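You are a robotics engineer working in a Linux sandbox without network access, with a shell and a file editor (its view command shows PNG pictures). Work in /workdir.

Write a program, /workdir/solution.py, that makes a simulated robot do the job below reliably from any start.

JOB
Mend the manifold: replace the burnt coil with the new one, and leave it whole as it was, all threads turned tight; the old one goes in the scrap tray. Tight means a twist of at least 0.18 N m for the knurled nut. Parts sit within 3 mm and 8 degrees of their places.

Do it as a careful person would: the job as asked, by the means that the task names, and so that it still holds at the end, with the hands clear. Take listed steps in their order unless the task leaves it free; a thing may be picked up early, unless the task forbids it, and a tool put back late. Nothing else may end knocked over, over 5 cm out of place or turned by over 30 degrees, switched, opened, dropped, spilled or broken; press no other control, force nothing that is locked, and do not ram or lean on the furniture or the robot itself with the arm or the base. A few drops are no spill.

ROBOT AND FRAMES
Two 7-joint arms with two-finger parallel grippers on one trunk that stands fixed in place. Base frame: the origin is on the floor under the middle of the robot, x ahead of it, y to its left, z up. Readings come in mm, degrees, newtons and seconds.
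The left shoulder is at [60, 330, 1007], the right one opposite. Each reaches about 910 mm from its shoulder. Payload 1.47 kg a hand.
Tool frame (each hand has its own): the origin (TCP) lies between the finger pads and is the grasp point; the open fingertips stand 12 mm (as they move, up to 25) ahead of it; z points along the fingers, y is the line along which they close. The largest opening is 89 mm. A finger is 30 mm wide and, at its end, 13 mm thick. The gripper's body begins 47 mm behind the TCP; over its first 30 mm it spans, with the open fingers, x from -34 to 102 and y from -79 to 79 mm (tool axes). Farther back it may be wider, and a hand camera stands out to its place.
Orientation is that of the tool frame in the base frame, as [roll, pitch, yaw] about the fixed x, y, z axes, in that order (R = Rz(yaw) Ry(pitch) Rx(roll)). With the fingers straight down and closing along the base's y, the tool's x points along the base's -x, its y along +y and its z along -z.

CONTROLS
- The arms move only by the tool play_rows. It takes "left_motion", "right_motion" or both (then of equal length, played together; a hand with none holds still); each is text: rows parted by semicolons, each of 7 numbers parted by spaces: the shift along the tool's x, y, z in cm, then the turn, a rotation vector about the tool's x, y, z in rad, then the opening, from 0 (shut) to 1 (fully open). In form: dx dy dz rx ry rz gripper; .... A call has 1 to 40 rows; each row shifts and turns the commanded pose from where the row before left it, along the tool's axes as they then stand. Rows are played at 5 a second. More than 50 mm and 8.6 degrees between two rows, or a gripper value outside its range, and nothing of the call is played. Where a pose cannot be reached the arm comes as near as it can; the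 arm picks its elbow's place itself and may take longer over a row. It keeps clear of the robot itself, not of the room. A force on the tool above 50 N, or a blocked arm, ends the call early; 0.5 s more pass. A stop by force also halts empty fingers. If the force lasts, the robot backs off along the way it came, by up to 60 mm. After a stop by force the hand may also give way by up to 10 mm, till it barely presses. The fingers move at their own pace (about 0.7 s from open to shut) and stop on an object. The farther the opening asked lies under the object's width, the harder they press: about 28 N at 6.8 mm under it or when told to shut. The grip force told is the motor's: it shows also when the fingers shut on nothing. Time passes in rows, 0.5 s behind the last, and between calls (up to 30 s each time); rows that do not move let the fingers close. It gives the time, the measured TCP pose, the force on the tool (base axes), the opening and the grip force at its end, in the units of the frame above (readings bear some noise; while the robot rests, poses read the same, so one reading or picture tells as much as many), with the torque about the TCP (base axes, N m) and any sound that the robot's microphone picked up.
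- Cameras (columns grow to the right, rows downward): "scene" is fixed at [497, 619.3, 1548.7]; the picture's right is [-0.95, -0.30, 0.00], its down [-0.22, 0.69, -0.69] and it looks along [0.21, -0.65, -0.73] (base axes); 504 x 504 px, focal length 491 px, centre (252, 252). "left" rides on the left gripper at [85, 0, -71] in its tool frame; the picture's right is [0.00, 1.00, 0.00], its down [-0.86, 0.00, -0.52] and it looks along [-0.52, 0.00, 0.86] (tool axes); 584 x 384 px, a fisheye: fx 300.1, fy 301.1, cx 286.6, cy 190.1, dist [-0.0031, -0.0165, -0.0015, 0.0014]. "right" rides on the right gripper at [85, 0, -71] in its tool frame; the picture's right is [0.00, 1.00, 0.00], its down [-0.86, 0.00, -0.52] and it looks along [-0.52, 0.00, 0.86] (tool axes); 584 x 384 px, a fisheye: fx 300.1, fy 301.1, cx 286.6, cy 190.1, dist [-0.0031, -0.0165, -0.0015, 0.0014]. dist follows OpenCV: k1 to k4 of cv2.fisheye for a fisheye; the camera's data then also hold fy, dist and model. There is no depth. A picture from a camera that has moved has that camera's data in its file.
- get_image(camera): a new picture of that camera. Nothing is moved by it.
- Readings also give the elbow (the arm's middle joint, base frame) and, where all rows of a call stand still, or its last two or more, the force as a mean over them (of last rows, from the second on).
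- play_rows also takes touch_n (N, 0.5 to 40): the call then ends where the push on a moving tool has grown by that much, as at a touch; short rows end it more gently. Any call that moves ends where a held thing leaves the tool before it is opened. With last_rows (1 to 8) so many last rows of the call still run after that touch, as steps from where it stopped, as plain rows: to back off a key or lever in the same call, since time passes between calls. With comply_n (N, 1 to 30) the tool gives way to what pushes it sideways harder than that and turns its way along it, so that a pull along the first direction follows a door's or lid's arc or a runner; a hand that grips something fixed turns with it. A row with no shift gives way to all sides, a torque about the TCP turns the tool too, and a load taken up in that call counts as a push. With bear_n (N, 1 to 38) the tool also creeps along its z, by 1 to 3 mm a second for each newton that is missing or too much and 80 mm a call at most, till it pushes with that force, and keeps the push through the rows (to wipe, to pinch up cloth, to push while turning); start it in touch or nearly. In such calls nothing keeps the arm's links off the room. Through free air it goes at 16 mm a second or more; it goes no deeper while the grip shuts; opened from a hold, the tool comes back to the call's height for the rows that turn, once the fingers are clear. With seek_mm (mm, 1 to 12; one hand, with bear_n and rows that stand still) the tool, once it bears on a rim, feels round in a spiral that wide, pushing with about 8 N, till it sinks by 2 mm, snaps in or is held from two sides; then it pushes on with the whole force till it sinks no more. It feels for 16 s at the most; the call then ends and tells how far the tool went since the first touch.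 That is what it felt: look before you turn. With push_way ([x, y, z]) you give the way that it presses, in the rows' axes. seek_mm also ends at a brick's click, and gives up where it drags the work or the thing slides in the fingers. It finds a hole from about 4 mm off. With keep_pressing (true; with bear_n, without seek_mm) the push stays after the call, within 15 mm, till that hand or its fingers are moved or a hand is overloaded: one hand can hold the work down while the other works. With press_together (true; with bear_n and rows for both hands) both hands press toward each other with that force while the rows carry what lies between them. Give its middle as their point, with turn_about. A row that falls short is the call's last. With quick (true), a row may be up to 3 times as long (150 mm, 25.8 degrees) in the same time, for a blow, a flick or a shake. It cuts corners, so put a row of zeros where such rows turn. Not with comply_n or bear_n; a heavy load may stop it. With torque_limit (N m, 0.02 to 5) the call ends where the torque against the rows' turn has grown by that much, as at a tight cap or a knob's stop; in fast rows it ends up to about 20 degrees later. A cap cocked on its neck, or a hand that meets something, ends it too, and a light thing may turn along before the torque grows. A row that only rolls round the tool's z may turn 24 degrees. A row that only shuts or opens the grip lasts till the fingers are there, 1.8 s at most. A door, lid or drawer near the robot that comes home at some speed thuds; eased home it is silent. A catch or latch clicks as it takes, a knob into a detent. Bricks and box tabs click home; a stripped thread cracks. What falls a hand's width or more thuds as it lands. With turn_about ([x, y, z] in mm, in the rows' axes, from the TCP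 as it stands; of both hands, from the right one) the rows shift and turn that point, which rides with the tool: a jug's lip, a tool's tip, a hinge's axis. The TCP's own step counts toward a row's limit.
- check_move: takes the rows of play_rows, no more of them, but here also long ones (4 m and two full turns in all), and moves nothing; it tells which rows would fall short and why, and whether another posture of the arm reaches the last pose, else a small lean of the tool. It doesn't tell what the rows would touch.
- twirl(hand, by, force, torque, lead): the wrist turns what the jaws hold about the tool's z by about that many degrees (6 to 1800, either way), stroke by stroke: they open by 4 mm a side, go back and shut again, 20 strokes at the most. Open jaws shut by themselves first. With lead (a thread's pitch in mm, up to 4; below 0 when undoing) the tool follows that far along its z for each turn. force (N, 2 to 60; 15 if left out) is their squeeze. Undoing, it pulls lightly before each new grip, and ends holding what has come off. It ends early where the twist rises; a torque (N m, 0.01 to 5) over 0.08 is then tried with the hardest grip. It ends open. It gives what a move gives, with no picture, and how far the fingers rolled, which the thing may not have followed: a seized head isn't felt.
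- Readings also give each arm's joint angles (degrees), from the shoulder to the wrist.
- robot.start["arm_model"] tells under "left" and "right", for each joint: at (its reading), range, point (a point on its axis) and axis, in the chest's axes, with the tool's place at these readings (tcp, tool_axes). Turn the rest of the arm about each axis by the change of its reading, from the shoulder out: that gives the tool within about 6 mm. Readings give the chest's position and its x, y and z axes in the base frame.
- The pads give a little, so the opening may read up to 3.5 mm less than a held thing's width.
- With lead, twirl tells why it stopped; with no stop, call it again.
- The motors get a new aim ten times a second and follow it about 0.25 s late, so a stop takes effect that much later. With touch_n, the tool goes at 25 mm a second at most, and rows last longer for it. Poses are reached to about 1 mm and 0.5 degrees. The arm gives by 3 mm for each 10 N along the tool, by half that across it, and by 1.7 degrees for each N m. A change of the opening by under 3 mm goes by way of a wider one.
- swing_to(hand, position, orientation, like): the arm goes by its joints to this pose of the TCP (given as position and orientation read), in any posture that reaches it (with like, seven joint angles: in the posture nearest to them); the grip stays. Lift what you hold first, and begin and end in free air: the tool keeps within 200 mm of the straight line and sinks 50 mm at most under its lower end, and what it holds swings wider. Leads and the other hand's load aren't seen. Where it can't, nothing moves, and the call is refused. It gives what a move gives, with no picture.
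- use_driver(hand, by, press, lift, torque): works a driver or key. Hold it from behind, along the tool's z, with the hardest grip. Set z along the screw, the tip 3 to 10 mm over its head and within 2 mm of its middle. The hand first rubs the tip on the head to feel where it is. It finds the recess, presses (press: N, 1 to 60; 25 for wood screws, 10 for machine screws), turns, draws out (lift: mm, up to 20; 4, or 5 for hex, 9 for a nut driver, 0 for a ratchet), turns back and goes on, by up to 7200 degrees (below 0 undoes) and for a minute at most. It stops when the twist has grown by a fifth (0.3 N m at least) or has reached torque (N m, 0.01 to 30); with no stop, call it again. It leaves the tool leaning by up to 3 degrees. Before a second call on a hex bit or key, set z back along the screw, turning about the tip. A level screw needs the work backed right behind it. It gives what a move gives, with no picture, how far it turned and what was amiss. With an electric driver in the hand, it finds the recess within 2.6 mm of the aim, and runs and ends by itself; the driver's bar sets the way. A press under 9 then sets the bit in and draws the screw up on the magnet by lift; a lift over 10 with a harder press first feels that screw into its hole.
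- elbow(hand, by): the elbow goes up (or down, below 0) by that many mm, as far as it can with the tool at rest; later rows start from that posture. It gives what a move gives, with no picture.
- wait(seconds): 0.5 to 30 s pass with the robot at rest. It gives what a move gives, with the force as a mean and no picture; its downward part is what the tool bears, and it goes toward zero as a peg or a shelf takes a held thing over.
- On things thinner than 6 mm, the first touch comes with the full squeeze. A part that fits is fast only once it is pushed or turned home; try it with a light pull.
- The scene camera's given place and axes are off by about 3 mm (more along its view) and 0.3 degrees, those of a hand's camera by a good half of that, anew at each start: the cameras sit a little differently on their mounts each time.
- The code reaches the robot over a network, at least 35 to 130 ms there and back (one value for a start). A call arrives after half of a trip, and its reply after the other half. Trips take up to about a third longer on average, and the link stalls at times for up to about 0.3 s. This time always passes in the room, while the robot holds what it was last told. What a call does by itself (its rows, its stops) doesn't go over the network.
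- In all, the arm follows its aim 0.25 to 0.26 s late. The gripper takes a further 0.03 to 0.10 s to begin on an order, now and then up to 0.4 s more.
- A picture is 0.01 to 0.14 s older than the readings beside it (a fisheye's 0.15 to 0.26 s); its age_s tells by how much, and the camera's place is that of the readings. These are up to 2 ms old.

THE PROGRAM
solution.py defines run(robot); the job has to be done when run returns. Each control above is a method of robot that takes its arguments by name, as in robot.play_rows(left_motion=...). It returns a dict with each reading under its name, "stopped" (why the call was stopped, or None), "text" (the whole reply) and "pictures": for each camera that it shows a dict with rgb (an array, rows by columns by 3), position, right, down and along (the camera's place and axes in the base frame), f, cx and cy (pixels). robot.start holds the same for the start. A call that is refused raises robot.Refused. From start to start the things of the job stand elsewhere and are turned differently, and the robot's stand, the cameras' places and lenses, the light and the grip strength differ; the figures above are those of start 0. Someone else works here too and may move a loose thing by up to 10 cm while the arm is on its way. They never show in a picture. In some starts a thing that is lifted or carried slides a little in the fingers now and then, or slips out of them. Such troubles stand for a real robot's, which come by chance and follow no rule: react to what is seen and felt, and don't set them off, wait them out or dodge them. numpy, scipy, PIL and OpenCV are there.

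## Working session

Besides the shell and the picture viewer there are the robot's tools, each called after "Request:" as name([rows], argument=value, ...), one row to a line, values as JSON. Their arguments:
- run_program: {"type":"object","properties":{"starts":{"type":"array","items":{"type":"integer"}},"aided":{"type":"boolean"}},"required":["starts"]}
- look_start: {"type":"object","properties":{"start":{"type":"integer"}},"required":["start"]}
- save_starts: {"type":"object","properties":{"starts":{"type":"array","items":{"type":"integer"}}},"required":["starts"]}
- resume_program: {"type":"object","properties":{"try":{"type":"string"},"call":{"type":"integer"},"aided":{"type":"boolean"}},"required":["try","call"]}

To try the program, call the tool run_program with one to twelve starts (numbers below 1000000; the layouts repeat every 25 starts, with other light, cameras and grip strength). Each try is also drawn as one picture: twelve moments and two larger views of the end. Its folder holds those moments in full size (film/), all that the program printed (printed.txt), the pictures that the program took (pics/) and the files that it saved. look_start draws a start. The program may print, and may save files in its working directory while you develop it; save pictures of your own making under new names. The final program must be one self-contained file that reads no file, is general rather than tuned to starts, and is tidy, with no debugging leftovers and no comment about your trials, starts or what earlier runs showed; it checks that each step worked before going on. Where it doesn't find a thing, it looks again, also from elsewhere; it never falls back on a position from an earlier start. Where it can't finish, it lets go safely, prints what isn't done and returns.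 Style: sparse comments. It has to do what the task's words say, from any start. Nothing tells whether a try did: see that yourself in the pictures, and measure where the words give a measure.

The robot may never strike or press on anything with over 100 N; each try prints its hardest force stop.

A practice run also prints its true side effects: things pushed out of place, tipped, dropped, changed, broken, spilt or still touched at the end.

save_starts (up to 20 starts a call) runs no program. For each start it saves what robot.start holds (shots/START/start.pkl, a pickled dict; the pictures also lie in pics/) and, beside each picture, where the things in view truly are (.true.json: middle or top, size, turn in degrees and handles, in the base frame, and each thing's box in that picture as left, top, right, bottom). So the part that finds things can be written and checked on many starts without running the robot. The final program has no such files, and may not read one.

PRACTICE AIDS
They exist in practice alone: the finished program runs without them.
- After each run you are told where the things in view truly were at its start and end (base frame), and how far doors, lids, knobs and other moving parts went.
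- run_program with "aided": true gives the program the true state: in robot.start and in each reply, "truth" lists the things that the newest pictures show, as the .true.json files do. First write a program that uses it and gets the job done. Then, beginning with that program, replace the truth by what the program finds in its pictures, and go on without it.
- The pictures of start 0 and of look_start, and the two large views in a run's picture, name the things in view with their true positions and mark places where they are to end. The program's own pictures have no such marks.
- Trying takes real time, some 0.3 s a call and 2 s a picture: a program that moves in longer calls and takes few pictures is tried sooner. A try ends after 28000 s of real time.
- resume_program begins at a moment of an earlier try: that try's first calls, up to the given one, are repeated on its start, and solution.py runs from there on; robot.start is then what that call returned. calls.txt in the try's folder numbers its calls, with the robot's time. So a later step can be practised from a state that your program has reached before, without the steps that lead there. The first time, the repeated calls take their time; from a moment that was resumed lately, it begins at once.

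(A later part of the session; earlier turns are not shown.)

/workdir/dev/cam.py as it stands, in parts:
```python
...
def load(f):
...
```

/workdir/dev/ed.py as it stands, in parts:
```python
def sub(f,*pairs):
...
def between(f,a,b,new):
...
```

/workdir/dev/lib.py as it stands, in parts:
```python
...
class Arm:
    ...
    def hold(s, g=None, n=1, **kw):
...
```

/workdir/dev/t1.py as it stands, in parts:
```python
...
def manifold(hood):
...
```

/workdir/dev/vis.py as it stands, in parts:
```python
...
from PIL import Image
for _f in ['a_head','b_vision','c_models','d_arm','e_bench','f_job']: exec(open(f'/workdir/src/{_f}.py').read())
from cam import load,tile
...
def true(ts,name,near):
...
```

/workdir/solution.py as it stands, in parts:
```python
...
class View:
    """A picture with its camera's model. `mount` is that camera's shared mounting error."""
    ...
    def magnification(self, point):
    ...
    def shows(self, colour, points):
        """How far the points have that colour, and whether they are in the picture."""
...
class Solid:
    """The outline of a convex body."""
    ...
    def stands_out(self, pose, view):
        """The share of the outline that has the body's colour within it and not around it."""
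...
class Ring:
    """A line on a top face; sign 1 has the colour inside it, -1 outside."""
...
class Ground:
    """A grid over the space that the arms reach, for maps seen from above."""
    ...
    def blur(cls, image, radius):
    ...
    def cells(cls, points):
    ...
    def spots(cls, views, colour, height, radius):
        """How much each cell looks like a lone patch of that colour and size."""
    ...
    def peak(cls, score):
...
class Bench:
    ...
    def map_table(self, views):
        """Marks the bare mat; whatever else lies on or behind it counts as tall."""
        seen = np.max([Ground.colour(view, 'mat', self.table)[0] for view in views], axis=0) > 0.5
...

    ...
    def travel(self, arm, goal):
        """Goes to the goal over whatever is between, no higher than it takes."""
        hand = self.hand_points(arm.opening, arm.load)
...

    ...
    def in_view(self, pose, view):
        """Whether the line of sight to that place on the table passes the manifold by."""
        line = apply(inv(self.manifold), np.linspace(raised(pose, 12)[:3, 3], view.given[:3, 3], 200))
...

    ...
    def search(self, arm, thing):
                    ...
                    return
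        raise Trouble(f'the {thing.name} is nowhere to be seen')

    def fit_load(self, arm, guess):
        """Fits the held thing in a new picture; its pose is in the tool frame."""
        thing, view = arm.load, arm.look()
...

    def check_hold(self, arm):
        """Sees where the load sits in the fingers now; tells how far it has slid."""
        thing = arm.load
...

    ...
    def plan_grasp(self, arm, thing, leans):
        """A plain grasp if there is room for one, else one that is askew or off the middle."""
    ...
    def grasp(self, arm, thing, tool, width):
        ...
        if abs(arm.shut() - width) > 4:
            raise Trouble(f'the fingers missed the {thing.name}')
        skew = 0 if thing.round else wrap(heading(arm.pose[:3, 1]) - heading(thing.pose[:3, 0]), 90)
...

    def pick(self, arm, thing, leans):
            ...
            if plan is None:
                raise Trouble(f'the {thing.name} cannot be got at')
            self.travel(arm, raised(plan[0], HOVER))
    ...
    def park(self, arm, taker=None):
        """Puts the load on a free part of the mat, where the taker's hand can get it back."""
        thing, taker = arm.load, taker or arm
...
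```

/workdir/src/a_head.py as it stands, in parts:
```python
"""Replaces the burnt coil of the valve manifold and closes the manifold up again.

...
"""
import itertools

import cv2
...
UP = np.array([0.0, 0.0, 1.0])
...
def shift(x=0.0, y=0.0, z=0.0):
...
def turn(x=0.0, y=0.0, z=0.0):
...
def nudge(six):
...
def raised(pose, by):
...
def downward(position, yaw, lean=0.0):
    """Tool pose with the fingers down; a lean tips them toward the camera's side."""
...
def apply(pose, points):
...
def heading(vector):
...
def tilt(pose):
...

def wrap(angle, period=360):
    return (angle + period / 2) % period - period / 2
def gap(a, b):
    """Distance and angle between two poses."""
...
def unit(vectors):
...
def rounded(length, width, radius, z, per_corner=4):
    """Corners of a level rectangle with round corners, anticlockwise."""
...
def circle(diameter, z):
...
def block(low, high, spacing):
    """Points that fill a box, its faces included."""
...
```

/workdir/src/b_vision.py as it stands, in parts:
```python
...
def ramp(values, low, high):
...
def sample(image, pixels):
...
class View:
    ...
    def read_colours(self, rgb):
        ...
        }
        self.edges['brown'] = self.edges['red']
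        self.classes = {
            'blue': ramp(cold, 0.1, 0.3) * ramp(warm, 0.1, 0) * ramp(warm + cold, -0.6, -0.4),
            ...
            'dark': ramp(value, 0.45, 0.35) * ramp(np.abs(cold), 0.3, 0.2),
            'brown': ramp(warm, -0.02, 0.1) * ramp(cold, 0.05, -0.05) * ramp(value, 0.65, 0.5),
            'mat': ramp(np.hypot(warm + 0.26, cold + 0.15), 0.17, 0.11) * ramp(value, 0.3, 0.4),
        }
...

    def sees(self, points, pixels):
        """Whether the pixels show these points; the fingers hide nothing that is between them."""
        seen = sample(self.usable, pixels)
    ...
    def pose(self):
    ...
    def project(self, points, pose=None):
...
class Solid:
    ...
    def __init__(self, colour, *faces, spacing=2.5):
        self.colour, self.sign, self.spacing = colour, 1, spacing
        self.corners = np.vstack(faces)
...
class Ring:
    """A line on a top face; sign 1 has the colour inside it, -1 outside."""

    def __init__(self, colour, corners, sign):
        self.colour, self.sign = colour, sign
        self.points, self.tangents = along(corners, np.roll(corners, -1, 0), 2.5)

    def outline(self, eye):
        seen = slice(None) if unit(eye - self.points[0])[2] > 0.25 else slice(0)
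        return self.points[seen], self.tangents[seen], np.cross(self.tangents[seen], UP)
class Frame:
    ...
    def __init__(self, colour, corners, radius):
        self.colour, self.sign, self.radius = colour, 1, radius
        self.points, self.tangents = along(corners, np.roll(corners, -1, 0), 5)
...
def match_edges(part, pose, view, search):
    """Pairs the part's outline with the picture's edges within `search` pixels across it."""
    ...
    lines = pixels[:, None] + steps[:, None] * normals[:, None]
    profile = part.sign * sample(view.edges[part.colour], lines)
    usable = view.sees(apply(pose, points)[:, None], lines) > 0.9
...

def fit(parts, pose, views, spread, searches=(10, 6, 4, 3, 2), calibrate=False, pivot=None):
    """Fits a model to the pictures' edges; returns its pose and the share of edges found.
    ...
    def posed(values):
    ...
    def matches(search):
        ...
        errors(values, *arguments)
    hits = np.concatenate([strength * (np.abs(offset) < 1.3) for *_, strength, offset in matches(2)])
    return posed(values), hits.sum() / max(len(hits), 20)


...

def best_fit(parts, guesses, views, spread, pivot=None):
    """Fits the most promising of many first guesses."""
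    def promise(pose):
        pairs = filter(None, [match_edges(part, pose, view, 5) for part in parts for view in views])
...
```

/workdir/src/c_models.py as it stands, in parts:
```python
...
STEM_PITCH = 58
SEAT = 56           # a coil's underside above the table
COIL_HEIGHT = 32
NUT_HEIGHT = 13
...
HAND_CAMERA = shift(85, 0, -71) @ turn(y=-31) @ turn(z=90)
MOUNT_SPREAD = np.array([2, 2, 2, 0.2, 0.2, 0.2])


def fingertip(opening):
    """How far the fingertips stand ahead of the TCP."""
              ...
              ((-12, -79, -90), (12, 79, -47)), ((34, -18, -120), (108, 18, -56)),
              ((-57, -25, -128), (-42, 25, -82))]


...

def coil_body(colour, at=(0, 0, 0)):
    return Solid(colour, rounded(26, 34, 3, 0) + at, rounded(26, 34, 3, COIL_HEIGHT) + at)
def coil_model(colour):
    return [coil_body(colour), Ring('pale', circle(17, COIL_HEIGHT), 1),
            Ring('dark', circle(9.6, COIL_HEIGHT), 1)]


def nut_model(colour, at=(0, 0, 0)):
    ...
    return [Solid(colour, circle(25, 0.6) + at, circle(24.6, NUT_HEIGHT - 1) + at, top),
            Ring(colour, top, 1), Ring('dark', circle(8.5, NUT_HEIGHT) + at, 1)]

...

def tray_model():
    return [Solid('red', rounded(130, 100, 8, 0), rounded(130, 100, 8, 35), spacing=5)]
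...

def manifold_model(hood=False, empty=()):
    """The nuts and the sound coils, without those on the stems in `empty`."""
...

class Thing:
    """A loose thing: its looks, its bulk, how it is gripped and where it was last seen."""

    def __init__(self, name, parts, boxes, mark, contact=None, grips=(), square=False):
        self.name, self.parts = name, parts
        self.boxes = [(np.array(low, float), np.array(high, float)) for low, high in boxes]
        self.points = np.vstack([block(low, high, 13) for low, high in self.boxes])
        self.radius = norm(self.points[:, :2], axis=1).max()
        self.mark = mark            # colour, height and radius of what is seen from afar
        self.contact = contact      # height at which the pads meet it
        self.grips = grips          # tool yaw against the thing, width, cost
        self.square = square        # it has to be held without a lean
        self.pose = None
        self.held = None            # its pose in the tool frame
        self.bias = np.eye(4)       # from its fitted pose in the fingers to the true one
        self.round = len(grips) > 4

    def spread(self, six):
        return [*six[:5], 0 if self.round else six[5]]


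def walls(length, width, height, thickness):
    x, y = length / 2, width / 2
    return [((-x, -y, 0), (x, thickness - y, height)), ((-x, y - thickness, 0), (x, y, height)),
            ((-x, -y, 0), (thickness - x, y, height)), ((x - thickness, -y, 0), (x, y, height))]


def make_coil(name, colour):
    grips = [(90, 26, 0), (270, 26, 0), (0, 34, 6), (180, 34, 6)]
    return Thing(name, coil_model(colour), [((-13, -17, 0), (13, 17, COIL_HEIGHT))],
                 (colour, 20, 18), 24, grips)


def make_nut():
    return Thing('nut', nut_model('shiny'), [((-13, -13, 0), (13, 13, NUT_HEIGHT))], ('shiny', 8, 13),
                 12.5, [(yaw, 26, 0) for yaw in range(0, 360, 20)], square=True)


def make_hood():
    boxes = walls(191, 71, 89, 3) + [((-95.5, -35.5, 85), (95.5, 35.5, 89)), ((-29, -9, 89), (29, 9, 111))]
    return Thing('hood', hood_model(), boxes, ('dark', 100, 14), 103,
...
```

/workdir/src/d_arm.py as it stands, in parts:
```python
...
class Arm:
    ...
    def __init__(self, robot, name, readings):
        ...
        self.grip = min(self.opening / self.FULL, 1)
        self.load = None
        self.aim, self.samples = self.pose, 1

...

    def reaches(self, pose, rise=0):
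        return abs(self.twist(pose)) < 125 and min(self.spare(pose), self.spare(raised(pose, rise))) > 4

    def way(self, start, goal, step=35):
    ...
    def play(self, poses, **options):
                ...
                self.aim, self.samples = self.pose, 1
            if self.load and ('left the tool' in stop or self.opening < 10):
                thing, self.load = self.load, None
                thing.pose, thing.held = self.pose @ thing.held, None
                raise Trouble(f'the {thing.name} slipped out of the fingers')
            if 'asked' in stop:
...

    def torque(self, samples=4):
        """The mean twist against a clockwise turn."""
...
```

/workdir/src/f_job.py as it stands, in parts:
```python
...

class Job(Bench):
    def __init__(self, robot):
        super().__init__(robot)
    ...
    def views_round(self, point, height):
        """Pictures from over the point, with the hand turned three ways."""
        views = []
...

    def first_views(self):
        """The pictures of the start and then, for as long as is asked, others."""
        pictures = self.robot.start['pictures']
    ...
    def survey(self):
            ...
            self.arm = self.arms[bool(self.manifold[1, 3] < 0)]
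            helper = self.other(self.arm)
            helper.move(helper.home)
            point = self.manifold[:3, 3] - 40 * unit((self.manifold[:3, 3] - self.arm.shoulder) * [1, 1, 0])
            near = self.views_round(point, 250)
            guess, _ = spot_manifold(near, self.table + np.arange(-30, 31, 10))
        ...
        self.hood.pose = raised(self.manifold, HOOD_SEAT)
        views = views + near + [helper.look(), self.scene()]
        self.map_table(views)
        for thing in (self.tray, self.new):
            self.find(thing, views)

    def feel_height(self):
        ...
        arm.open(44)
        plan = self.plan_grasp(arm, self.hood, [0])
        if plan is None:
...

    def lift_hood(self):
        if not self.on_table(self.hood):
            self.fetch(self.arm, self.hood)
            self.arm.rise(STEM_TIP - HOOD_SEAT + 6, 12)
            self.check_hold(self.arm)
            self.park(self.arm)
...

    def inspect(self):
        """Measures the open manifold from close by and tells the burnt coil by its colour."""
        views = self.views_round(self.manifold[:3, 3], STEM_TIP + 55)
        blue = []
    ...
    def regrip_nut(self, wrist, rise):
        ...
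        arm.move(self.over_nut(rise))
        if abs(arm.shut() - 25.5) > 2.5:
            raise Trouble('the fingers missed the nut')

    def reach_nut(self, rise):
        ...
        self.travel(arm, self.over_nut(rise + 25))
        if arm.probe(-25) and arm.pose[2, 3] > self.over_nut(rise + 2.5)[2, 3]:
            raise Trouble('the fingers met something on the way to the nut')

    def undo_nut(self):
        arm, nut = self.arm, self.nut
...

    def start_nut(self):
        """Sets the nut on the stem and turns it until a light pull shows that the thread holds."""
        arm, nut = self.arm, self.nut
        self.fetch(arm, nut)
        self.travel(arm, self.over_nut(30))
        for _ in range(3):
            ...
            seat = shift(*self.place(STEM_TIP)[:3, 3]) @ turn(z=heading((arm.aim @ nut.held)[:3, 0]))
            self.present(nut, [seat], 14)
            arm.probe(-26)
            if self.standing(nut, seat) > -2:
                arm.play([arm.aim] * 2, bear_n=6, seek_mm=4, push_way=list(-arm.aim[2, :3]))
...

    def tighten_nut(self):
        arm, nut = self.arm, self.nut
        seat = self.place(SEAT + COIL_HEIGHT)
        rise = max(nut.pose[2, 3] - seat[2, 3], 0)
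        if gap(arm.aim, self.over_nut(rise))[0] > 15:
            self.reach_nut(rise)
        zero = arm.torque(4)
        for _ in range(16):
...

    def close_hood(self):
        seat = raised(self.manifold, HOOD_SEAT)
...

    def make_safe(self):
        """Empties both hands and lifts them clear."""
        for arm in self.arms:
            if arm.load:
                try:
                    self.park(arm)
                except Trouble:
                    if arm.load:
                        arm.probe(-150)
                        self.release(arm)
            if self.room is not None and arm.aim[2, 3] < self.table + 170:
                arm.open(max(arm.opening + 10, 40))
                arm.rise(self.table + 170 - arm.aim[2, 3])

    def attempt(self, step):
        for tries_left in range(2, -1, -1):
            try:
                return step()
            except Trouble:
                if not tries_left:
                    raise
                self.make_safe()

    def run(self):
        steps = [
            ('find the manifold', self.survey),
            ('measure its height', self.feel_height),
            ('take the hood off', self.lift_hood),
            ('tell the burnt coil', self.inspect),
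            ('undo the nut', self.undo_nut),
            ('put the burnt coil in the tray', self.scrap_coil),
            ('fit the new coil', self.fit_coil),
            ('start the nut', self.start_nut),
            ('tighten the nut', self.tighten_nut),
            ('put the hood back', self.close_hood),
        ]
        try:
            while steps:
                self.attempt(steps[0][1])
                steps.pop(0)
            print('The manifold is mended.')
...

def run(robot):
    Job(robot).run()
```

View /workdir/dev/v.png

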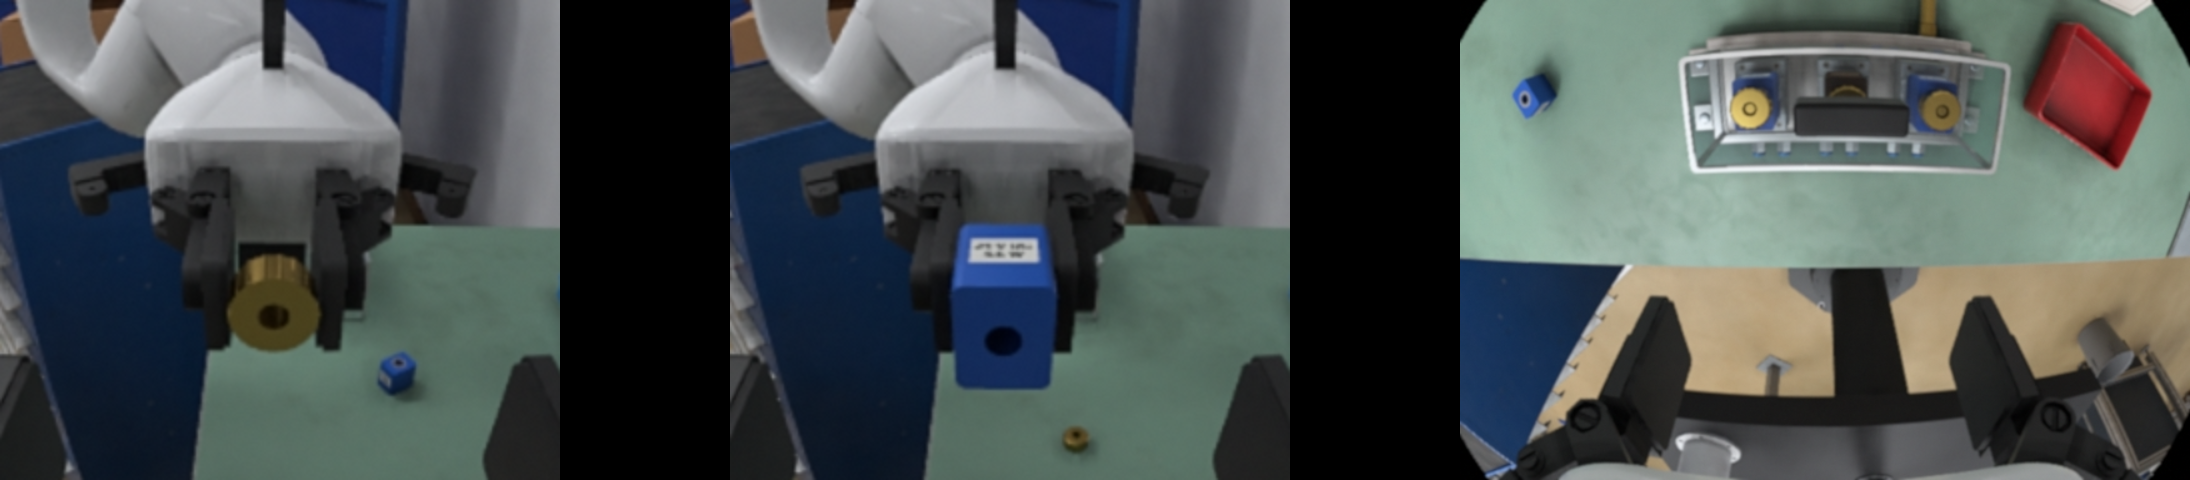

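```bash
cd /workdir; cp -r src src_v1; python3 - <<'E'
import json,glob
print([ [t['yaw'] for t in json.load(open(f'/workdir/shots/{s}/pics/'+sorted(x for x in __import__('os').listdir(f'/workdir/shots/{s}/pics') if 'scene.true' in x)[0])) if t['name']=='new coil'] for s in range(25)])
E
cat dev/ed.py; cat dev/lg; cat > dev/tmp2.py <<'E'
from ed import *
sub('b_vision',
"""        self.edges['brown'] = self.edges['red']
""","""        self.edges['brown'] = 0.6 * self.edges['dark'] - 0.35 * np.minimum(np.abs(warm - 0.25), 0.5)
""",
"""            'brown': ramp(warm, -0.02, 0.1) * ramp(cold, 0.05, -0.05) * ramp(value, 0.65, 0.5),
""","""            'brown': ramp(np.abs(warm - 0.26), 0.3, 0.22) * ramp(cold, 0.03, -0.05) * ramp(value, 0.8, 0.6),
""",
"""    def sees(self, points, pixels):
""","""    def hide(self, colour, points):
        \"\"\"Takes that colour out of the picture where the points are.\"\"\"
        cv2.fillConvexPoly(self.classes[colour], cv2.convexHull(self.project(points).astype(np.int32)), 0)

    def sees(self, points, pixels):
""",
"self.colour, self.sign, self.spacing = colour, 1, spacing","self.colour, self.spacing = colour, spacing",
'''    """A line on a top face; sign 1 has the colour inside it, -1 outside."""

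    def __init__(self, colour, corners, sign):
        self.colour, self.sign = colour, sign
''','''    """The border of a patch of colour on a top face (side 1) or an underside (-1)."""

    def __init__(self, colour, corners, side=1):
        self.colour, self.side = colour, side
''',
"if unit(eye - self.points[0])[2] > 0.25","if self.side * unit(eye - self.points[0])[2] > 0.25",
"self.colour, self.sign, self.radius = colour, 1, radius","self.colour, self.radius = colour, radius",
"part.sign * sample(","sample(",
'''def fit(parts, pose,''','''def hits(parts, pose, views, search=2):
    """For each point of the outline, how well an edge bears it out."""
    pairs = filter(None, [match_edges(part, pose, view, search) for part in parts for view in views])
    return np.concatenate([strength * ramp(np.abs(offset), 0.8 * search, 0.5 * search)
                           for *_, strength, offset in pairs])


def share(found):
    return found.sum() / max(len(found), 20)


def fit(parts, pose,''',
'''    hits = np.concatenate([strength * (np.abs(offset) < 1.3) for *_, strength, offset in matches(2)])
    return posed(values), hits.sum() / max(len(hits), 20)
''','''    return posed(values), share(hits(parts, posed(values), views))


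def best_fit(parts, guesses, views, spread, pivot=None, tries=3):
    """Fits the most promising of many first guesses."""
    leading = sorted(guesses, key=lambda pose: share(hits(parts, pose, views, 5)))[-tries:]
    fits = [fit(parts, pose, views, spread, pivot=pivot) for pose in leading]
    return max(fits, key=lambda item: np.sum(hits(parts, item[0], views) - 0.4))
''')
s=open('/workdir/src/b_vision.py').read()
i=s.rindex('\n\ndef best_fit'); s=s[:i]
s=s.replace('def share(found)','def portion(found)').replace('share(hits(','portion(hits(')
open('/workdir/src/b_vision.py','w').write(s)
sub('a_head','''def wrap(angle''','''def leaning(tool):
    """The lean of a tool pose, as `downward` takes it."""
    return np.degrees(np.arctan2(tool[2, 0], -tool[2, 2]))


def levelled(pose, height):
    return shift(*pose[:2, 3], height) @ turn(z=heading(pose[:3, 0]))


def wrap(angle''')
E
dev/py dev/tmp2.py; tail -5 src/b_vision.py
```

```text
def sub(f,*pairs):
    s=open('/workdir/src/'+f).read()
    for a,b in zip(pairs[::2],pairs[1::2]):
        assert s.count(a)==1,(f,a,s.count(a))
        s=s.replace(a,b)
    open('/workdir/src/'+f,'w').write(s)
def between(f,a,b,new):
    s=open('/workdir/src/'+f).read(); i=s.index(a); j=s.index(b,i) if b else len(s)
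    open('/workdir/src/'+f,'w').write(s[:i]+new+s[j:])
#!/bin/bash
# lg RUN FROM TO [all]
f=$(ls -d /workdir/runs/$1 2>/dev/null || ls -d /workdir/runs/$1*|tail -1)/log.txt
awk -v a=${2:-0} -v b=${3:-99999} '$1>=a && $1<=b' $f | if [ -n "$4" ]; then grep -v -e IMG -e ' travel ' -e 'plan_grasp' -e 'check_hold [lr]' -e 'go_home'; else grep -e '= sight' -e '= find' -e '= check' -e TROUBLE -e '= survey' -e '= feel' -e '= inspect' -e '^ *[0-9]* *[0-9.]* [a-z]' ; fi | sed -e 's/stopped in row \([0-9]*\) ([a-z]* hand): /@\1 /' -e 's/  */ /g' -e "s/'//g" -e 's/, /,/g' -e 's/\["*[a-z]* joints allow.*//' | cut -c1-${W:-170}
        hits = np.concatenate([strength * np.exp(-(offset / 4) ** 2) for *_, strength, offset in pairs])
        return hits.sum() / max(len(hits), 20)

    leading = sorted(guesses, key=promise)[-3:]
    return max((fit(parts, pose, views, spread, pivot=pivot) for pose in leading), key=lambda f: f[1])Traceback (most recent call last):
  File "<stdin>", line 2, in <module>
TypeError: string indices must be integers, not 'str'
Traceback (most recent call last):
  File "/workdir/dev/tmp2.py", line 2, in <module>
    sub('b_vision',
    ~~~^^^^^^^^^^^^
  File "/workdir/dev/ed.py", line 2, in sub
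    s=open('/workdir/src/'+f).read()
      ~~~~^^^^^^^^^^^^^^^^^^^
FileNotFoundError: [Errno 2] No such file or directory: '/workdir/src/b_vision'
```

```bash
cd /workdir; sed -i "s/sub('b_vision',/sub('b_vision.py',/; s/sub('a_head',/sub('a_head.py',/" dev/tmp2.py; dev/py dev/tmp2.py; tail -3 src/b_vision.py; python3 - <<'E'
import json,glob
f=sorted(glob.glob('/workdir/shots/0/**/*scene*.true.json',recursive=True)); print(f); d=json.load(open(f[0])); print(type(d), list(d)[:3] if isinstance(d,dict) else '')
k=list(d)[0] if isinstance(d,dict) else None
out=[]
for s in range(25):
    d=json.load(open(sorted(glob.glob(f'/workdir/shots/{s}/**/*scene*.true.json',recursive=True))[0]))
    L=next(v for v in d.values() if isinstance(v,list))
    out+=[t['yaw'] for t in L if t.get('name')=='new coil']
print(out)
E
```

```text
        i, k = np.unravel_index(np.argmax(score), score.shape)
        found.append((shift(*points[i, 0, :2], table) @ turn(z=yaws[k]), score[i, k]))
    return max(found, key=lambda item: item[1])
['/workdir/shots/0/pics/000_scene.true.json']
<class 'dict'> ['time_s', 'things']
[-35.0, 73.0, 124.0, 102.0, 166.0, 98.0, -46.0, -61.0, 39.0, -23.0, -108.0, 71.0, -126.0, 162.0, 17.0, -142.0, -69.0, 3.0, 77.0, -128.0, -125.0, -80.0, -161.0, 54.0, -78.0]
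```

```bash
cd /workdir; cat > dev/tmp2.py <<'E'
from ed import *
sub('c_models.py',
'''              ((-57, -25, -128), (-42, 25, -82))]
''','''              ((-57, -25, -128), (-42, 25, -82)), ((-55, -55, -300), (55, 55, -150))]
''',
'''    return [coil_body(colour), Ring('pale', circle(17, COIL_HEIGHT), 1),
            Ring('dark', circle(9.6, COIL_HEIGHT), 1)]
''','''    return [coil_body(colour), Ring('pale', circle(17, COIL_HEIGHT)),
            Ring('dark', circle(9.6, COIL_HEIGHT)), Ring('dark', circle(9.6, 0), -1)]
''',
"Ring(colour, top, 1), Ring('dark', circle(8.5, NUT_HEIGHT) + at, 1)]","Ring(colour, top), Ring('dark', circle(8.5, NUT_HEIGHT) + at)]")
between('c_models.py','def tray_model','def manifold_model','''PORT_BOX = (62, 45, 0), (79, 80, 20)


def coil_box(x=0, z=0):
    return (x - 13, -17, z), (x + 13, 17, z + COIL_HEIGHT)


def nut_box(x=0, z=0):
    return (x - 13, -13, z), (x + 13, 13, z + NUT_HEIGHT)


def manifold_boxes(empty=()):
    """The base with its feet and ports, the valves, the stems and what sits on them."""
    boxes = [((-103, -45, 0), (103, 45, 27)), ((-125, -38, 0), (125, 38, 5)),
             ((-78, -58, 0), (78, -45, 20)), PORT_BOX]
    for stem in (-1, 0, 1):
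        x = stem * STEM_PITCH
        boxes += [((x - 17, -23, 0), (x + 17, 23, SEAT)), ((x - 4, -4, 0), (x + 4, 4, STEM_TIP))]
        if stem not in empty:
            boxes += [coil_box(x, SEAT), nut_box(x, SEAT + COIL_HEIGHT)]
    return np.array(boxes, float)


def walls(length, width, height, thickness):
    x, y = length / 2, width / 2
    return [((-x, -y, 0), (x, thickness - y, height)), ((-x, y - thickness, 0), (x, y, height)),
            ((-x, -y, 0), (thickness - x, y, height)), ((x - thickness, -y, 0), (x, y, height))]


''')
between('c_models.py','class Thing',None,'''class Thing:
    """A loose thing. Its first part is its core: what is seen from afar, and gripped."""
    grips = []                  # tool yaw against the thing, width between the pads, cost
    grip_offset = 0, 0          # of the pads from the core's middle: toward the camera, upward
    deepest = -np.inf           # height in the thing that the fingertips have to stay over
    leans = [0]                 # of the tool against the thing, with which it can be fitted
    slack = 0                   # tilt from which it falls back on its face
    twins = [np.eye(4)]         # turns that leave the core's outline nearly as it is
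    round = False
    sided = True                # it matters which end is up

    def __init__(self, name, parts, boxes, patch):
        self.name, self.parts, self.boxes = name, parts, np.array(boxes, float)
        self.colour, self.patch = parts[0].colour, patch
        self.centre = (parts[0].corners.min(0) + parts[0].corners.max(0)) / 2
        self.points = np.vstack([block(low, high, 13) for low, high in self.boxes])
        self.radius = norm(self.points[:, :2], axis=1).max()
        self.pose = self.last = None
        self.held = None            # its pose in the tool frame
        self.bias = np.eye(4)       # from its fitted pose in the fingers to the true one

    def spread(self, six):
        return [*six[:5], 0 if self.round else six[5]]

    def lowest(self, pose):
        return apply(pose, self.points)[:, 2].min()

    def lose(self, last=None):
        self.last, self.pose, self.held = self.pose if last is None else last, None, None


class Coil(Thing):
    grips = [(90, 26, 0), (270, 26, 0), (0, 34, 10), (180, 34, 10)]
    grip_offset = 0, 8
    leans = range(0, 31, 5)
    slack = 25
    twins = [nudge([0, 0, 0, *axis]) @ turn(z=yaw) for yaw in (0, 90)
             for axis in [(0, 0, 0), (180, 0, 0), (90, 0, 0), (-90, 0, 0), (0, 90, 0), (0, -90, 0)]]

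    def __init__(self, name, colour):
        super().__init__(name, coil_model(colour), [coil_box()], 18)


class BurntCoil(Coil):
    leans = range(-180, 180, 5)
    sided = False


class Nut(Thing):
    grips = [(yaw, 26, 0) for yaw in range(0, 360, 20)]
    grip_offset = 0, 5.7
    slack = 40
    round = True

    def __init__(self):
        super().__init__('nut', nut_model('shiny'), [nut_box()], 13)


class Hood(Thing):
    grips = [(0, 18, 0), (180, 18, 0), (90, 58, 40), (270, 58, 40)]
    grip_offset = 5, 3.5
    deepest = HOOD_ROOF + 4
    slack = 15
    twins = [turn(x=roll) for roll in range(0, 360, 10)]

    def __init__(self):
        roof, handle = ((-95.5, -35.5, 85), (95.5, 35.5, 89)), ((-29, -9, 89), (29, 9, 111))
        super().__init__('hood', hood_model(), walls(191, 71, 89, 3) + [roof, handle], 14)


class Tray(Thing):
    def __init__(self):
        body = Solid('red', rounded(130, 100, 8, 0), rounded(130, 100, 8, 35), spacing=5)
        super().__init__('tray', [body], walls(130, 100, 35, 7), 55)
''')
sub('d_arm.py',
"        self.load = None\n","        self.load = self.width = None\n",
'''    def reaches(self, pose, rise=0):
        return abs(self.twist(pose)) < 125 and min(self.spare(pose), self.spare(raised(pose, rise))) > 4
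''','''    def drawn_in(self, pose):
        """That pose, moved toward the shoulder as far as the reach demands."""
        while self.spare(pose) < 4:
            pose = shift(*10 * unit(self.shoulder - pose[:3, 3])[:2]) @ pose
        return pose

    def reaches(self, pose):
        return abs(self.twist(pose)) < 125 and min(self.spare(pose), self.spare(raised(pose, 32))) > 4
''',
'''            if self.load and ('left the tool' in stop or self.opening < 10):
                thing, self.load = self.load, None
                thing.pose, thing.held = self.pose @ thing.held, None
''','''            if self.load and self.opening < self.width - 7:
                thing, self.load = self.load, None
                thing.lose(self.pose @ thing.held)
''',
'''    def torque(self''','''    def hold(self, thing, held):
        self.load, self.width = thing, self.opening
        thing.held, thing.bias = held, np.eye(4)

    def torque(self''')
E
dev/py dev/tmp2.py
cat > src/e_bench.py <<'E'


# The bench: where things are, and how to get at them

ON_TABLE = [15, 15, 0, 0, 0, 20]
ANYWHERE = [8, 8, 8, 20, 20, 20]
IN_HAND = [8, 0.7, 8, 0.7, 8, 1.5]
ATTITUDES = [turn(z=toward) @ turn(y=tip) @ turn(z=yaw) for tip in (0, 30, 60, 90)
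             for toward in range(0, 360 if tip else 1, 45) for yaw in range(0, 180, 15)]
HOVER = 70


class Bench:
    def __init__(self, robot):
        self.robot = robot
        readings = dict(robot.start)
        self.arms = [Arm(robot, name, readings) for name in ('left', 'right')]
        self.hood, self.nut, self.tray = Hood(), Nut(), Tray()
        self.old, self.new = BurntCoil('burnt coil', 'brown'), Coil('new coil', 'blue')
        self.things = [self.hood, self.nut, self.tray, self.old, self.new]
        self.arm = self.manifold = self.stem = self.surface = self.room = None
        self.failed = []

    @property
    def table(self):
        return self.manifold[2, 3]

    def place(self, height):
        """The pose at that height on the stem that is worked on."""
        return self.manifold @ shift(self.stem * STEM_PITCH, 0, height)

    def on_stem(self, thing):
        if thing.pose is None or self.stem is None:
            return False
        local = apply(inv(self.place(0)) @ thing.pose, thing.centre)
        return norm(local[:2]) < 4 and tilt(thing.pose) < 20 and thing.pose[2, 3] < self.table + STEM_TIP

    def other(self, arm):
        return self.arms[arm is self.arms[0]]

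    def scene(self):
        return View(self.robot.get_image(camera='scene')['pictures']['scene'], np.zeros(6))

    # Free space

    def footprint(self, half_length, half_width):
        local = apply(inv(self.manifold), Ground.POINTS)
        return (np.abs(local[..., 0]) < half_length) & (np.abs(local[..., 1]) < half_width)

    def map_table(self, views):
        """Marks the bare mat; whatever else lies on or behind it counts as tall."""
        seen = np.max([Ground.colour(view, 'mat', self.table)[0] for view in views], axis=0) > 0.5
        known = (Ground.blur(seen.astype(np.float32), 4) > 0.5) | self.footprint(130, 75)
        known |= Ground.distance(Ground.spots(views, 'red', self.table + 20, 55) > 0.3) < 15
        self.surface = Ground.distance(Ground.distance(known) > 30) > 30
        low = self.surface | (~np.maximum.accumulate(self.surface, 1) & self.surface.any(1)[:, None])
        self.room = Ground.distance(~low) - Ground.distance(low)

    def clearance(self, points, ignored=None):
        """How near the points come to anything but the table."""
        height = points[:, 2] - self.table
        room = sample(self.room, Ground.cells(points)[None])[0] + 0.3 * np.maximum(height - 100, 0)
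        least = np.where(height < 300, room, 99).min()
        solids = [(thing.pose, thing.boxes) for thing in self.things
                  if thing.pose is not None and thing.held is None and thing is not ignored]
        for pose, boxes in solids + [(self.manifold, manifold_boxes([self.stem]))]:
            local = apply(inv(pose), points)
            local = local[np.all((local > boxes.min((0, 1)) - 30) & (local < boxes.max((0, 1)) + 30), 1)]
            out = np.maximum(boxes[:, :1] - local, local - boxes[:, 1:])
            least = (norm(np.maximum(out, 0), axis=-1) + np.minimum(out.max(-1), 0)).min(initial=least)
        return least

    def lifted(self, arm, pose):
        """That pose, raised until the hand and its load are well clear, or as far as it helps."""
        points, wanted = hand_points(arm.opening), 18
        if arm.load:
            points, wanted = np.vstack([points, apply(arm.load.held, arm.load.points)]), 26
        tried = []
        for height in np.arange(pose[2, 3], max(self.table + 330, pose[2, 3] + 1), 6):
            higher = arm.capped(raised(pose, height - pose[2, 3]), pose[2, 3])
            placed = apply(higher, points)
            tried.append((min(self.clearance(placed), placed[:, 2].min() - self.table), higher))
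            if tried[-1][0] > wanted or higher[2, 3] < height - 1:
                break
        most = max(room for room, _ in tried)
        return tried[-1][1] if most < 0 else next(pose for room, pose in tried if room > most - 1)

    def travel(self, arm, goal):
        """Goes to the goal over whatever is between, no higher than it takes."""
        if goal is not arm.home:
            self.go_home(self.other(arm))
        if self.room is None:
            return arm.move(goal)
        line = [arm.aim] + arm.way(arm.aim, goal, 24)
        heights = np.array([self.lifted(arm, pose)[2, 3] for pose in line])
        heights = np.minimum(np.maximum.accumulate(heights), np.maximum.accumulate(heights[::-1])[::-1])
        apart = np.maximum(np.abs(np.subtract.outer(*[np.arange(len(line))] * 2)) - 1, 0)
        way = [arm.capped(raised(pose, height - pose[2, 3]), pose[2, 3])
               for pose, height in zip(line, (heights - 22 * apart).max(1))]
        if gap(arm.aim, way[0])[0] > 1:
            way = arm.way(arm.aim, way[0], 25) + way
        if gap(way[-1], goal)[0] > 1:
            way += [way[-1]] + arm.way(way[-1], goal, 25)
        arm.follow(way)

    def go_home(self, arm):
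        if gap(arm.aim, arm.home)[0] > 30:
            self.travel(arm, arm.home)

    # Finding things

    def views_round(self, arm, point, height):
        """Pictures from over the point, with the hand turned three ways."""
        views, middle = [], heading(self.manifold[:3, 1])
        poses = [arm.drawn_in(downward((*point[:2], self.table + height), middle + by))
                 for by in range(0, 360, 90)]
        poses = sorted((pose for pose in poses if abs(arm.twist(pose)) < 135), key=arm.twist)
        for pose in poses[::-1] if arm.wrist > 0 else poses:
            self.travel(arm, pose if self.room is None else self.lifted(arm, pose))
            views.append(arm.look())
        return views

    def in_view(self, pose, view):
        """Whether the line of sight to that place on the table passes the manifold by."""
        line = apply(inv(self.manifold), np.linspace(raised(pose, 12)[:3, 3], view.given[:3, 3], 200))
        return not any(np.all((line > low) & (line < high), 1).any() for low, high in manifold_boxes())

    def find(self, thing, views, around=None):
        """Looks for a thing that stands upright on the table; returns its pose, if any."""
        height, radius = self.table + thing.centre[2] + 2, thing.patch
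        score = Ground.spots(views, thing.colour, height, radius)
        score *= (Ground.distance(self.surface) < 10) & ~self.footprint(100, 45)
        if around is not None:
            score *= norm(Ground.POINTS[..., :2] - around[:2, 3], axis=-1) < 170
        for _ in range(6):
            point, strength = Ground.peak(score)
            if strength < 0.12:
                break
            distance = norm(Ground.POINTS - point, axis=-1)
            score *= distance > 1.5 * radius
            patch = Ground.POINTS[distance < 3 * radius] + height * UP
            inner = distance[distance < 3 * radius] < 1.8 * radius
            colours = [view.shows(thing.colour, patch[None])[0][0] for view in views]
            view, seen = max(zip(views, colours), key=lambda item: (
                (item[1][inner].mean() - item[1][~inner].mean()) * item[0].magnification(patch[0])))
            point = np.average(patch, 0, seen * inner + 1e-6)
            guesses = [shift(*point[:2], self.table) @ turn(z=yaw) for yaw in range(0, 180, 10)]
            pose, share = best_fit(thing.parts, guesses, [view], thing.spread(ON_TABLE))
            if share * thing.parts[0].stands_out(pose, view) > 0.35 and self.in_view(pose, view):
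                return pose if around is None else aligned(pose, around)
        return None

    def sight(self, arm, thing):
        """Looks from where the hand is; tells how far the thing has moved or turned."""
        view, before = arm.look(), thing.pose
        pose, share = fit(thing.parts, before, [view], thing.spread(ON_TABLE))
        if share < 0.55 and share * thing.parts[0].stands_out(pose, view) < 0.35:
            pose = self.find(thing, [view], before) if tilt(before) < 1 else None
        if pose is None:
            thing.lose()
            return np.inf
        thing.pose = pose
        return max(gap(before, pose))

    def hide_decoys(self, views):
        """Takes the manifold's own coils and brass out of the pictures."""
        decoys = [('shiny', PORT_BOX)]
        for stem in {-1, 0, 1} - {self.stem}:
            decoys += [('blue', coil_box(stem * STEM_PITCH, SEAT)),
                       ('shiny', nut_box(stem * STEM_PITCH, SEAT + COIL_HEIGHT))]
        for view, (colour, (low, high)) in itertools.product(views, decoys):
            view.hide(colour, apply(self.manifold, block(np.subtract(low, 4), np.add(high, 4), 15)))
        return views

    def sightings(self, thing, views):
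        """Points in space where the pictures agree on a patch of the thing's colour."""
        heights = self.table + np.arange(6, 4 + STEM_TIP + 2 * thing.centre[2], 12)
        scores = np.array([Ground.spots(views, thing.colour, height, thing.patch) for height in heights])
        scores *= Ground.distance(self.surface) < 20
        for _ in range(3):
            level, row, column = np.unravel_index(np.argmax(scores), scores.shape)
            if scores[level, row, column] < 0.12:
                return
            point = Ground.POINTS[row, column]
            scores *= norm(Ground.POINTS - point, axis=-1) > 2.5 * thing.patch
            yield point + heights[level] * UP

    def recognise(self, thing, views, point):
        """Fits the thing near that point, however it lies; returns its pose, if it is there."""
        for reach in (3 * thing.patch, 2 * thing.patch):
            grid = block(point - reach, point + reach, reach / 12)
            inside = np.prod([view.shows(thing.colour, grid[None])[0][0] + 0.05 for view in views], 0)
            point = np.average(grid, 0, inside ** 2)
        offset = shift(*-thing.centre)
        guesses = [shift(*point) @ attitude @ offset for attitude in ATTITUDES]
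        pose, _ = best_fit(thing.parts[:1], guesses, views, ANYWHERE, shift(*point), 6)
        core = pose @ inv(offset)
        guesses = [core @ twin @ offset for twin in thing.twins]
        pose, share = best_fit(thing.parts, guesses, views, ANYWHERE, core, 12)
        if tilt(pose) < 6:
            floor = self.table if pose[2, 3] < self.table + 2.5 else pose[2, 3]
            pose, share = fit(thing.parts, levelled(pose, floor), views, thing.spread(ON_TABLE), (4, 3, 2))
        distinct = np.mean([thing.parts[0].stands_out(pose, view) for view in views])
        return pose if share * distinct > 0.2 and thing.lowest(pose) > self.table - 8 else None

    def locate(self, thing):
        """Looks for a thing that has gone, from one place after another; tells whether it had to."""
        if thing.pose is not None:
            return False
        places = [self.manifold @ shift(x) for x in (0, -330, 330)]
        for around in places if thing.last is None else [thing.last] + places:
            arm = self.watcher(around[:3, 3])
            views = self.views_round(arm, around[:3, 3], 250) + [self.scene()]
            for point in self.sightings(thing, self.hide_decoys(views)):
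                height = max(point[2] - self.table + 90, 2 * thing.radius + 40)
                near = self.hide_decoys(self.views_round(self.watcher(point), point, height))
                pose = self.recognise(thing, near, point)
                if pose is not None:
                    thing.pose = pose if thing.last is None else aligned(pose, thing.last)
                    return True
        raise Trouble(f'the {thing.name} is nowhere to be seen')

    def watcher(self, point):
        """The arm whose camera gets over that point, opened out of the view."""
        arm = min(self.arms, key=lambda arm: max(norm((point - arm.shoulder)[:2]), 700) - (arm is self.arm))
        arm.open(arm.FULL)
        return arm

    def fit_load(self, arm, guess):
        """Fits the held thing in a new picture; its pose is in the tool frame."""
        thing, view = arm.load, arm.look()
        pad = arm.pose @ shift(z=14)
        guess, spread = arm.pose @ guess, thing.spread(IN_HAND)
        pose, share = fit(thing.parts, guess, [view], spread, (4, 3, 2), pivot=pad)
        if share < 0.7:
            slides = [pad @ shift(x, 0, z) @ turn(y=pitch) @ inv(pad) @ guess
                      for x in range(-12, 13, 4) for z in range(-12, 13, 4) for pitch in range(-20, 21, 10)]
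            slid, slid_share = best_fit(thing.parts, slides, [view], spread, pad)
            if slid_share > share + 0.05:
                pose, share = slid, slid_share
        return inv(arm.pose) @ (pose if share > 0.3 else guess), view

    def check_hold(self, arm):
        """Sees where the load sits in the fingers now; tells how far it has slid."""
        thing = arm.load
        fitted, view = self.fit_load(arm, thing.held @ inv(thing.bias))
        before, now = (apply(held, thing.points) for held in (thing.held, fitted @ thing.bias))
        if thing.round:
            # So small a thing's distance shows poorly: only a shift across the picture is trusted.
            pixels = view.project(apply(arm.pose, [before.mean(0), now.mean(0)]))
            if norm(pixels[0] - pixels[1]) < 2 and norm(before.mean(0) - now.mean(0)) < 3.5:
                return 0
        thing.held = fitted @ thing.bias
        return norm(now - before, axis=1).max()

    # Picking up and putting down

    def best(self, arm, options, thing):
        """Of (tool pose, cost, opening) options, the cheapest one in reach and with room for the hand."""
        rated = []
        for tool, cost, opening in options:
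            if arm.reaches(tool):
                cost += 0.02 * (abs(arm.twist(tool) - arm.wrist) + abs(arm.twist(tool)))
                cost += max(4 - arm.spare(raised(tool, HOVER)), 0)
                cost += 25 * sum(max(gap(tool, other)) < 12 for other in self.failed)
                rated.append((cost, tool, opening))
        least, choice = np.inf, None
        for cost, tool, opening in sorted(rated, key=lambda item: item[0]):
            if cost > least:
                break
            points = apply(tool, hand_points(opening))
            room = min(self.clearance(points, thing), 18)
            if room > 2 and points[:, 2].min() > self.table - 1 and cost + 9 * (18 ** 0.5 - room ** 0.5) < least:
                least, choice = cost + 9 * (18 ** 0.5 - room ** 0.5), (tool, opening)
        return choice

    @staticmethod
    def grasps(thing, ready):
        """Ways to take hold of the thing as it lies; `ready` keeps to those it can be fitted with."""
        variants = [(0, 0)] if ready and len(thing.leans) == 1 else list(itertools.product((0, 7, -7), (0, 4)))
        floor = thing.lowest(thing.pose)
        for (yaw, width, cost), lean in itertools.product(thing.grips, thing.leans if ready else BurntCoil.leans):
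            centred = thing.pose @ downward(thing.centre, yaw, lean)
            if not handy(centred):
                continue
            cost += 0.4 * abs(lean if thing.sided else leaning(centred)) + 20 * abs(centred[2, 1])
            for ahead, higher in variants:
                tool = raised(centred @ shift(thing.grip_offset[0] + ahead, 0, -14), thing.grip_offset[1] + higher)
                tips = apply(tool, tip_points(width))
                tool = raised(tool, max(floor + 1.5 - tips[:, 2].min(), 0))
                too_deep = thing.deepest - apply(inv(thing.pose), tips)[:, 2].min()
                tool = shift(*max(too_deep, 0) * thing.pose[:3, 2]) @ tool
                yield tool, cost + 1.4 * abs(ahead) + 2 * higher, width + GRASP_ROOM

    def grasp(self, arm, thing, tool, width, watch):
        """Comes down on the thing from above, takes hold and lifts it free."""
        axis = (inv(thing.pose) @ tool)[:3, 1]
        arm.move(raised(tool, 32))
        blocked = arm.probe(-32) and arm.pose[2, 3] > tool[2, 3] + 2.5
        if blocked or (watch and self.sight(arm, thing) > 5) or abs(arm.shut() - width) > 4:
            self.failed.append(tool)
            thing.lose(tool @ turn(y=180) if thing.pose is None else None)
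            raise Trouble(f'the fingers missed the {thing.name}')
        # The pads square the thing and draw it to their middle.
        held = inv(arm.pose) @ thing.pose
        core, squaring = apply(held, thing.centre), np.cross(held[:3, :3] @ axis, (0, 1, 0))
        arm.hold(thing, shift(*core * [1, 0, 1]) @ turn(*np.degrees(squaring)) @ shift(*-core) @ held)
        thing.bias = inv(self.fit_load(arm, thing.held)[0]) @ thing.held
        if self.clearance(apply(thing.pose, thing.points)) < 10:
            arm.rise(max(self.table + STEM_TIP + 10 - thing.lowest(thing.pose), 15), 11)
            self.check_hold(arm)

    def choose_grasp(self, arm, thing):
        """The hand, the tool pose, the opening and whether the thing is then ready for use."""
        for hand, ready in [(arm, True), (arm, False), (self.other(arm), False)]:
            plan = self.best(hand, self.grasps(thing, ready), thing)
            if plan:
                return hand, *plan, ready
        thing.lose()
        raise Trouble(f'the {thing.name} cannot be got at')

    def fetch(self, arm, thing):
        """Takes a thing in that hand; one that lies awkwardly is first set down better."""
        for _ in range(10):
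            watch = not self.locate(thing) and not self.on_stem(thing)
            hand, tool, opening, ready = self.choose_grasp(arm, thing)
            grip = inv(thing.pose) @ tool
            hand.open(opening)
            self.travel(hand, hand.capped(raised(tool, HOVER), tool[2, 3]))
            if watch and self.sight(hand, thing) > 5:
                continue
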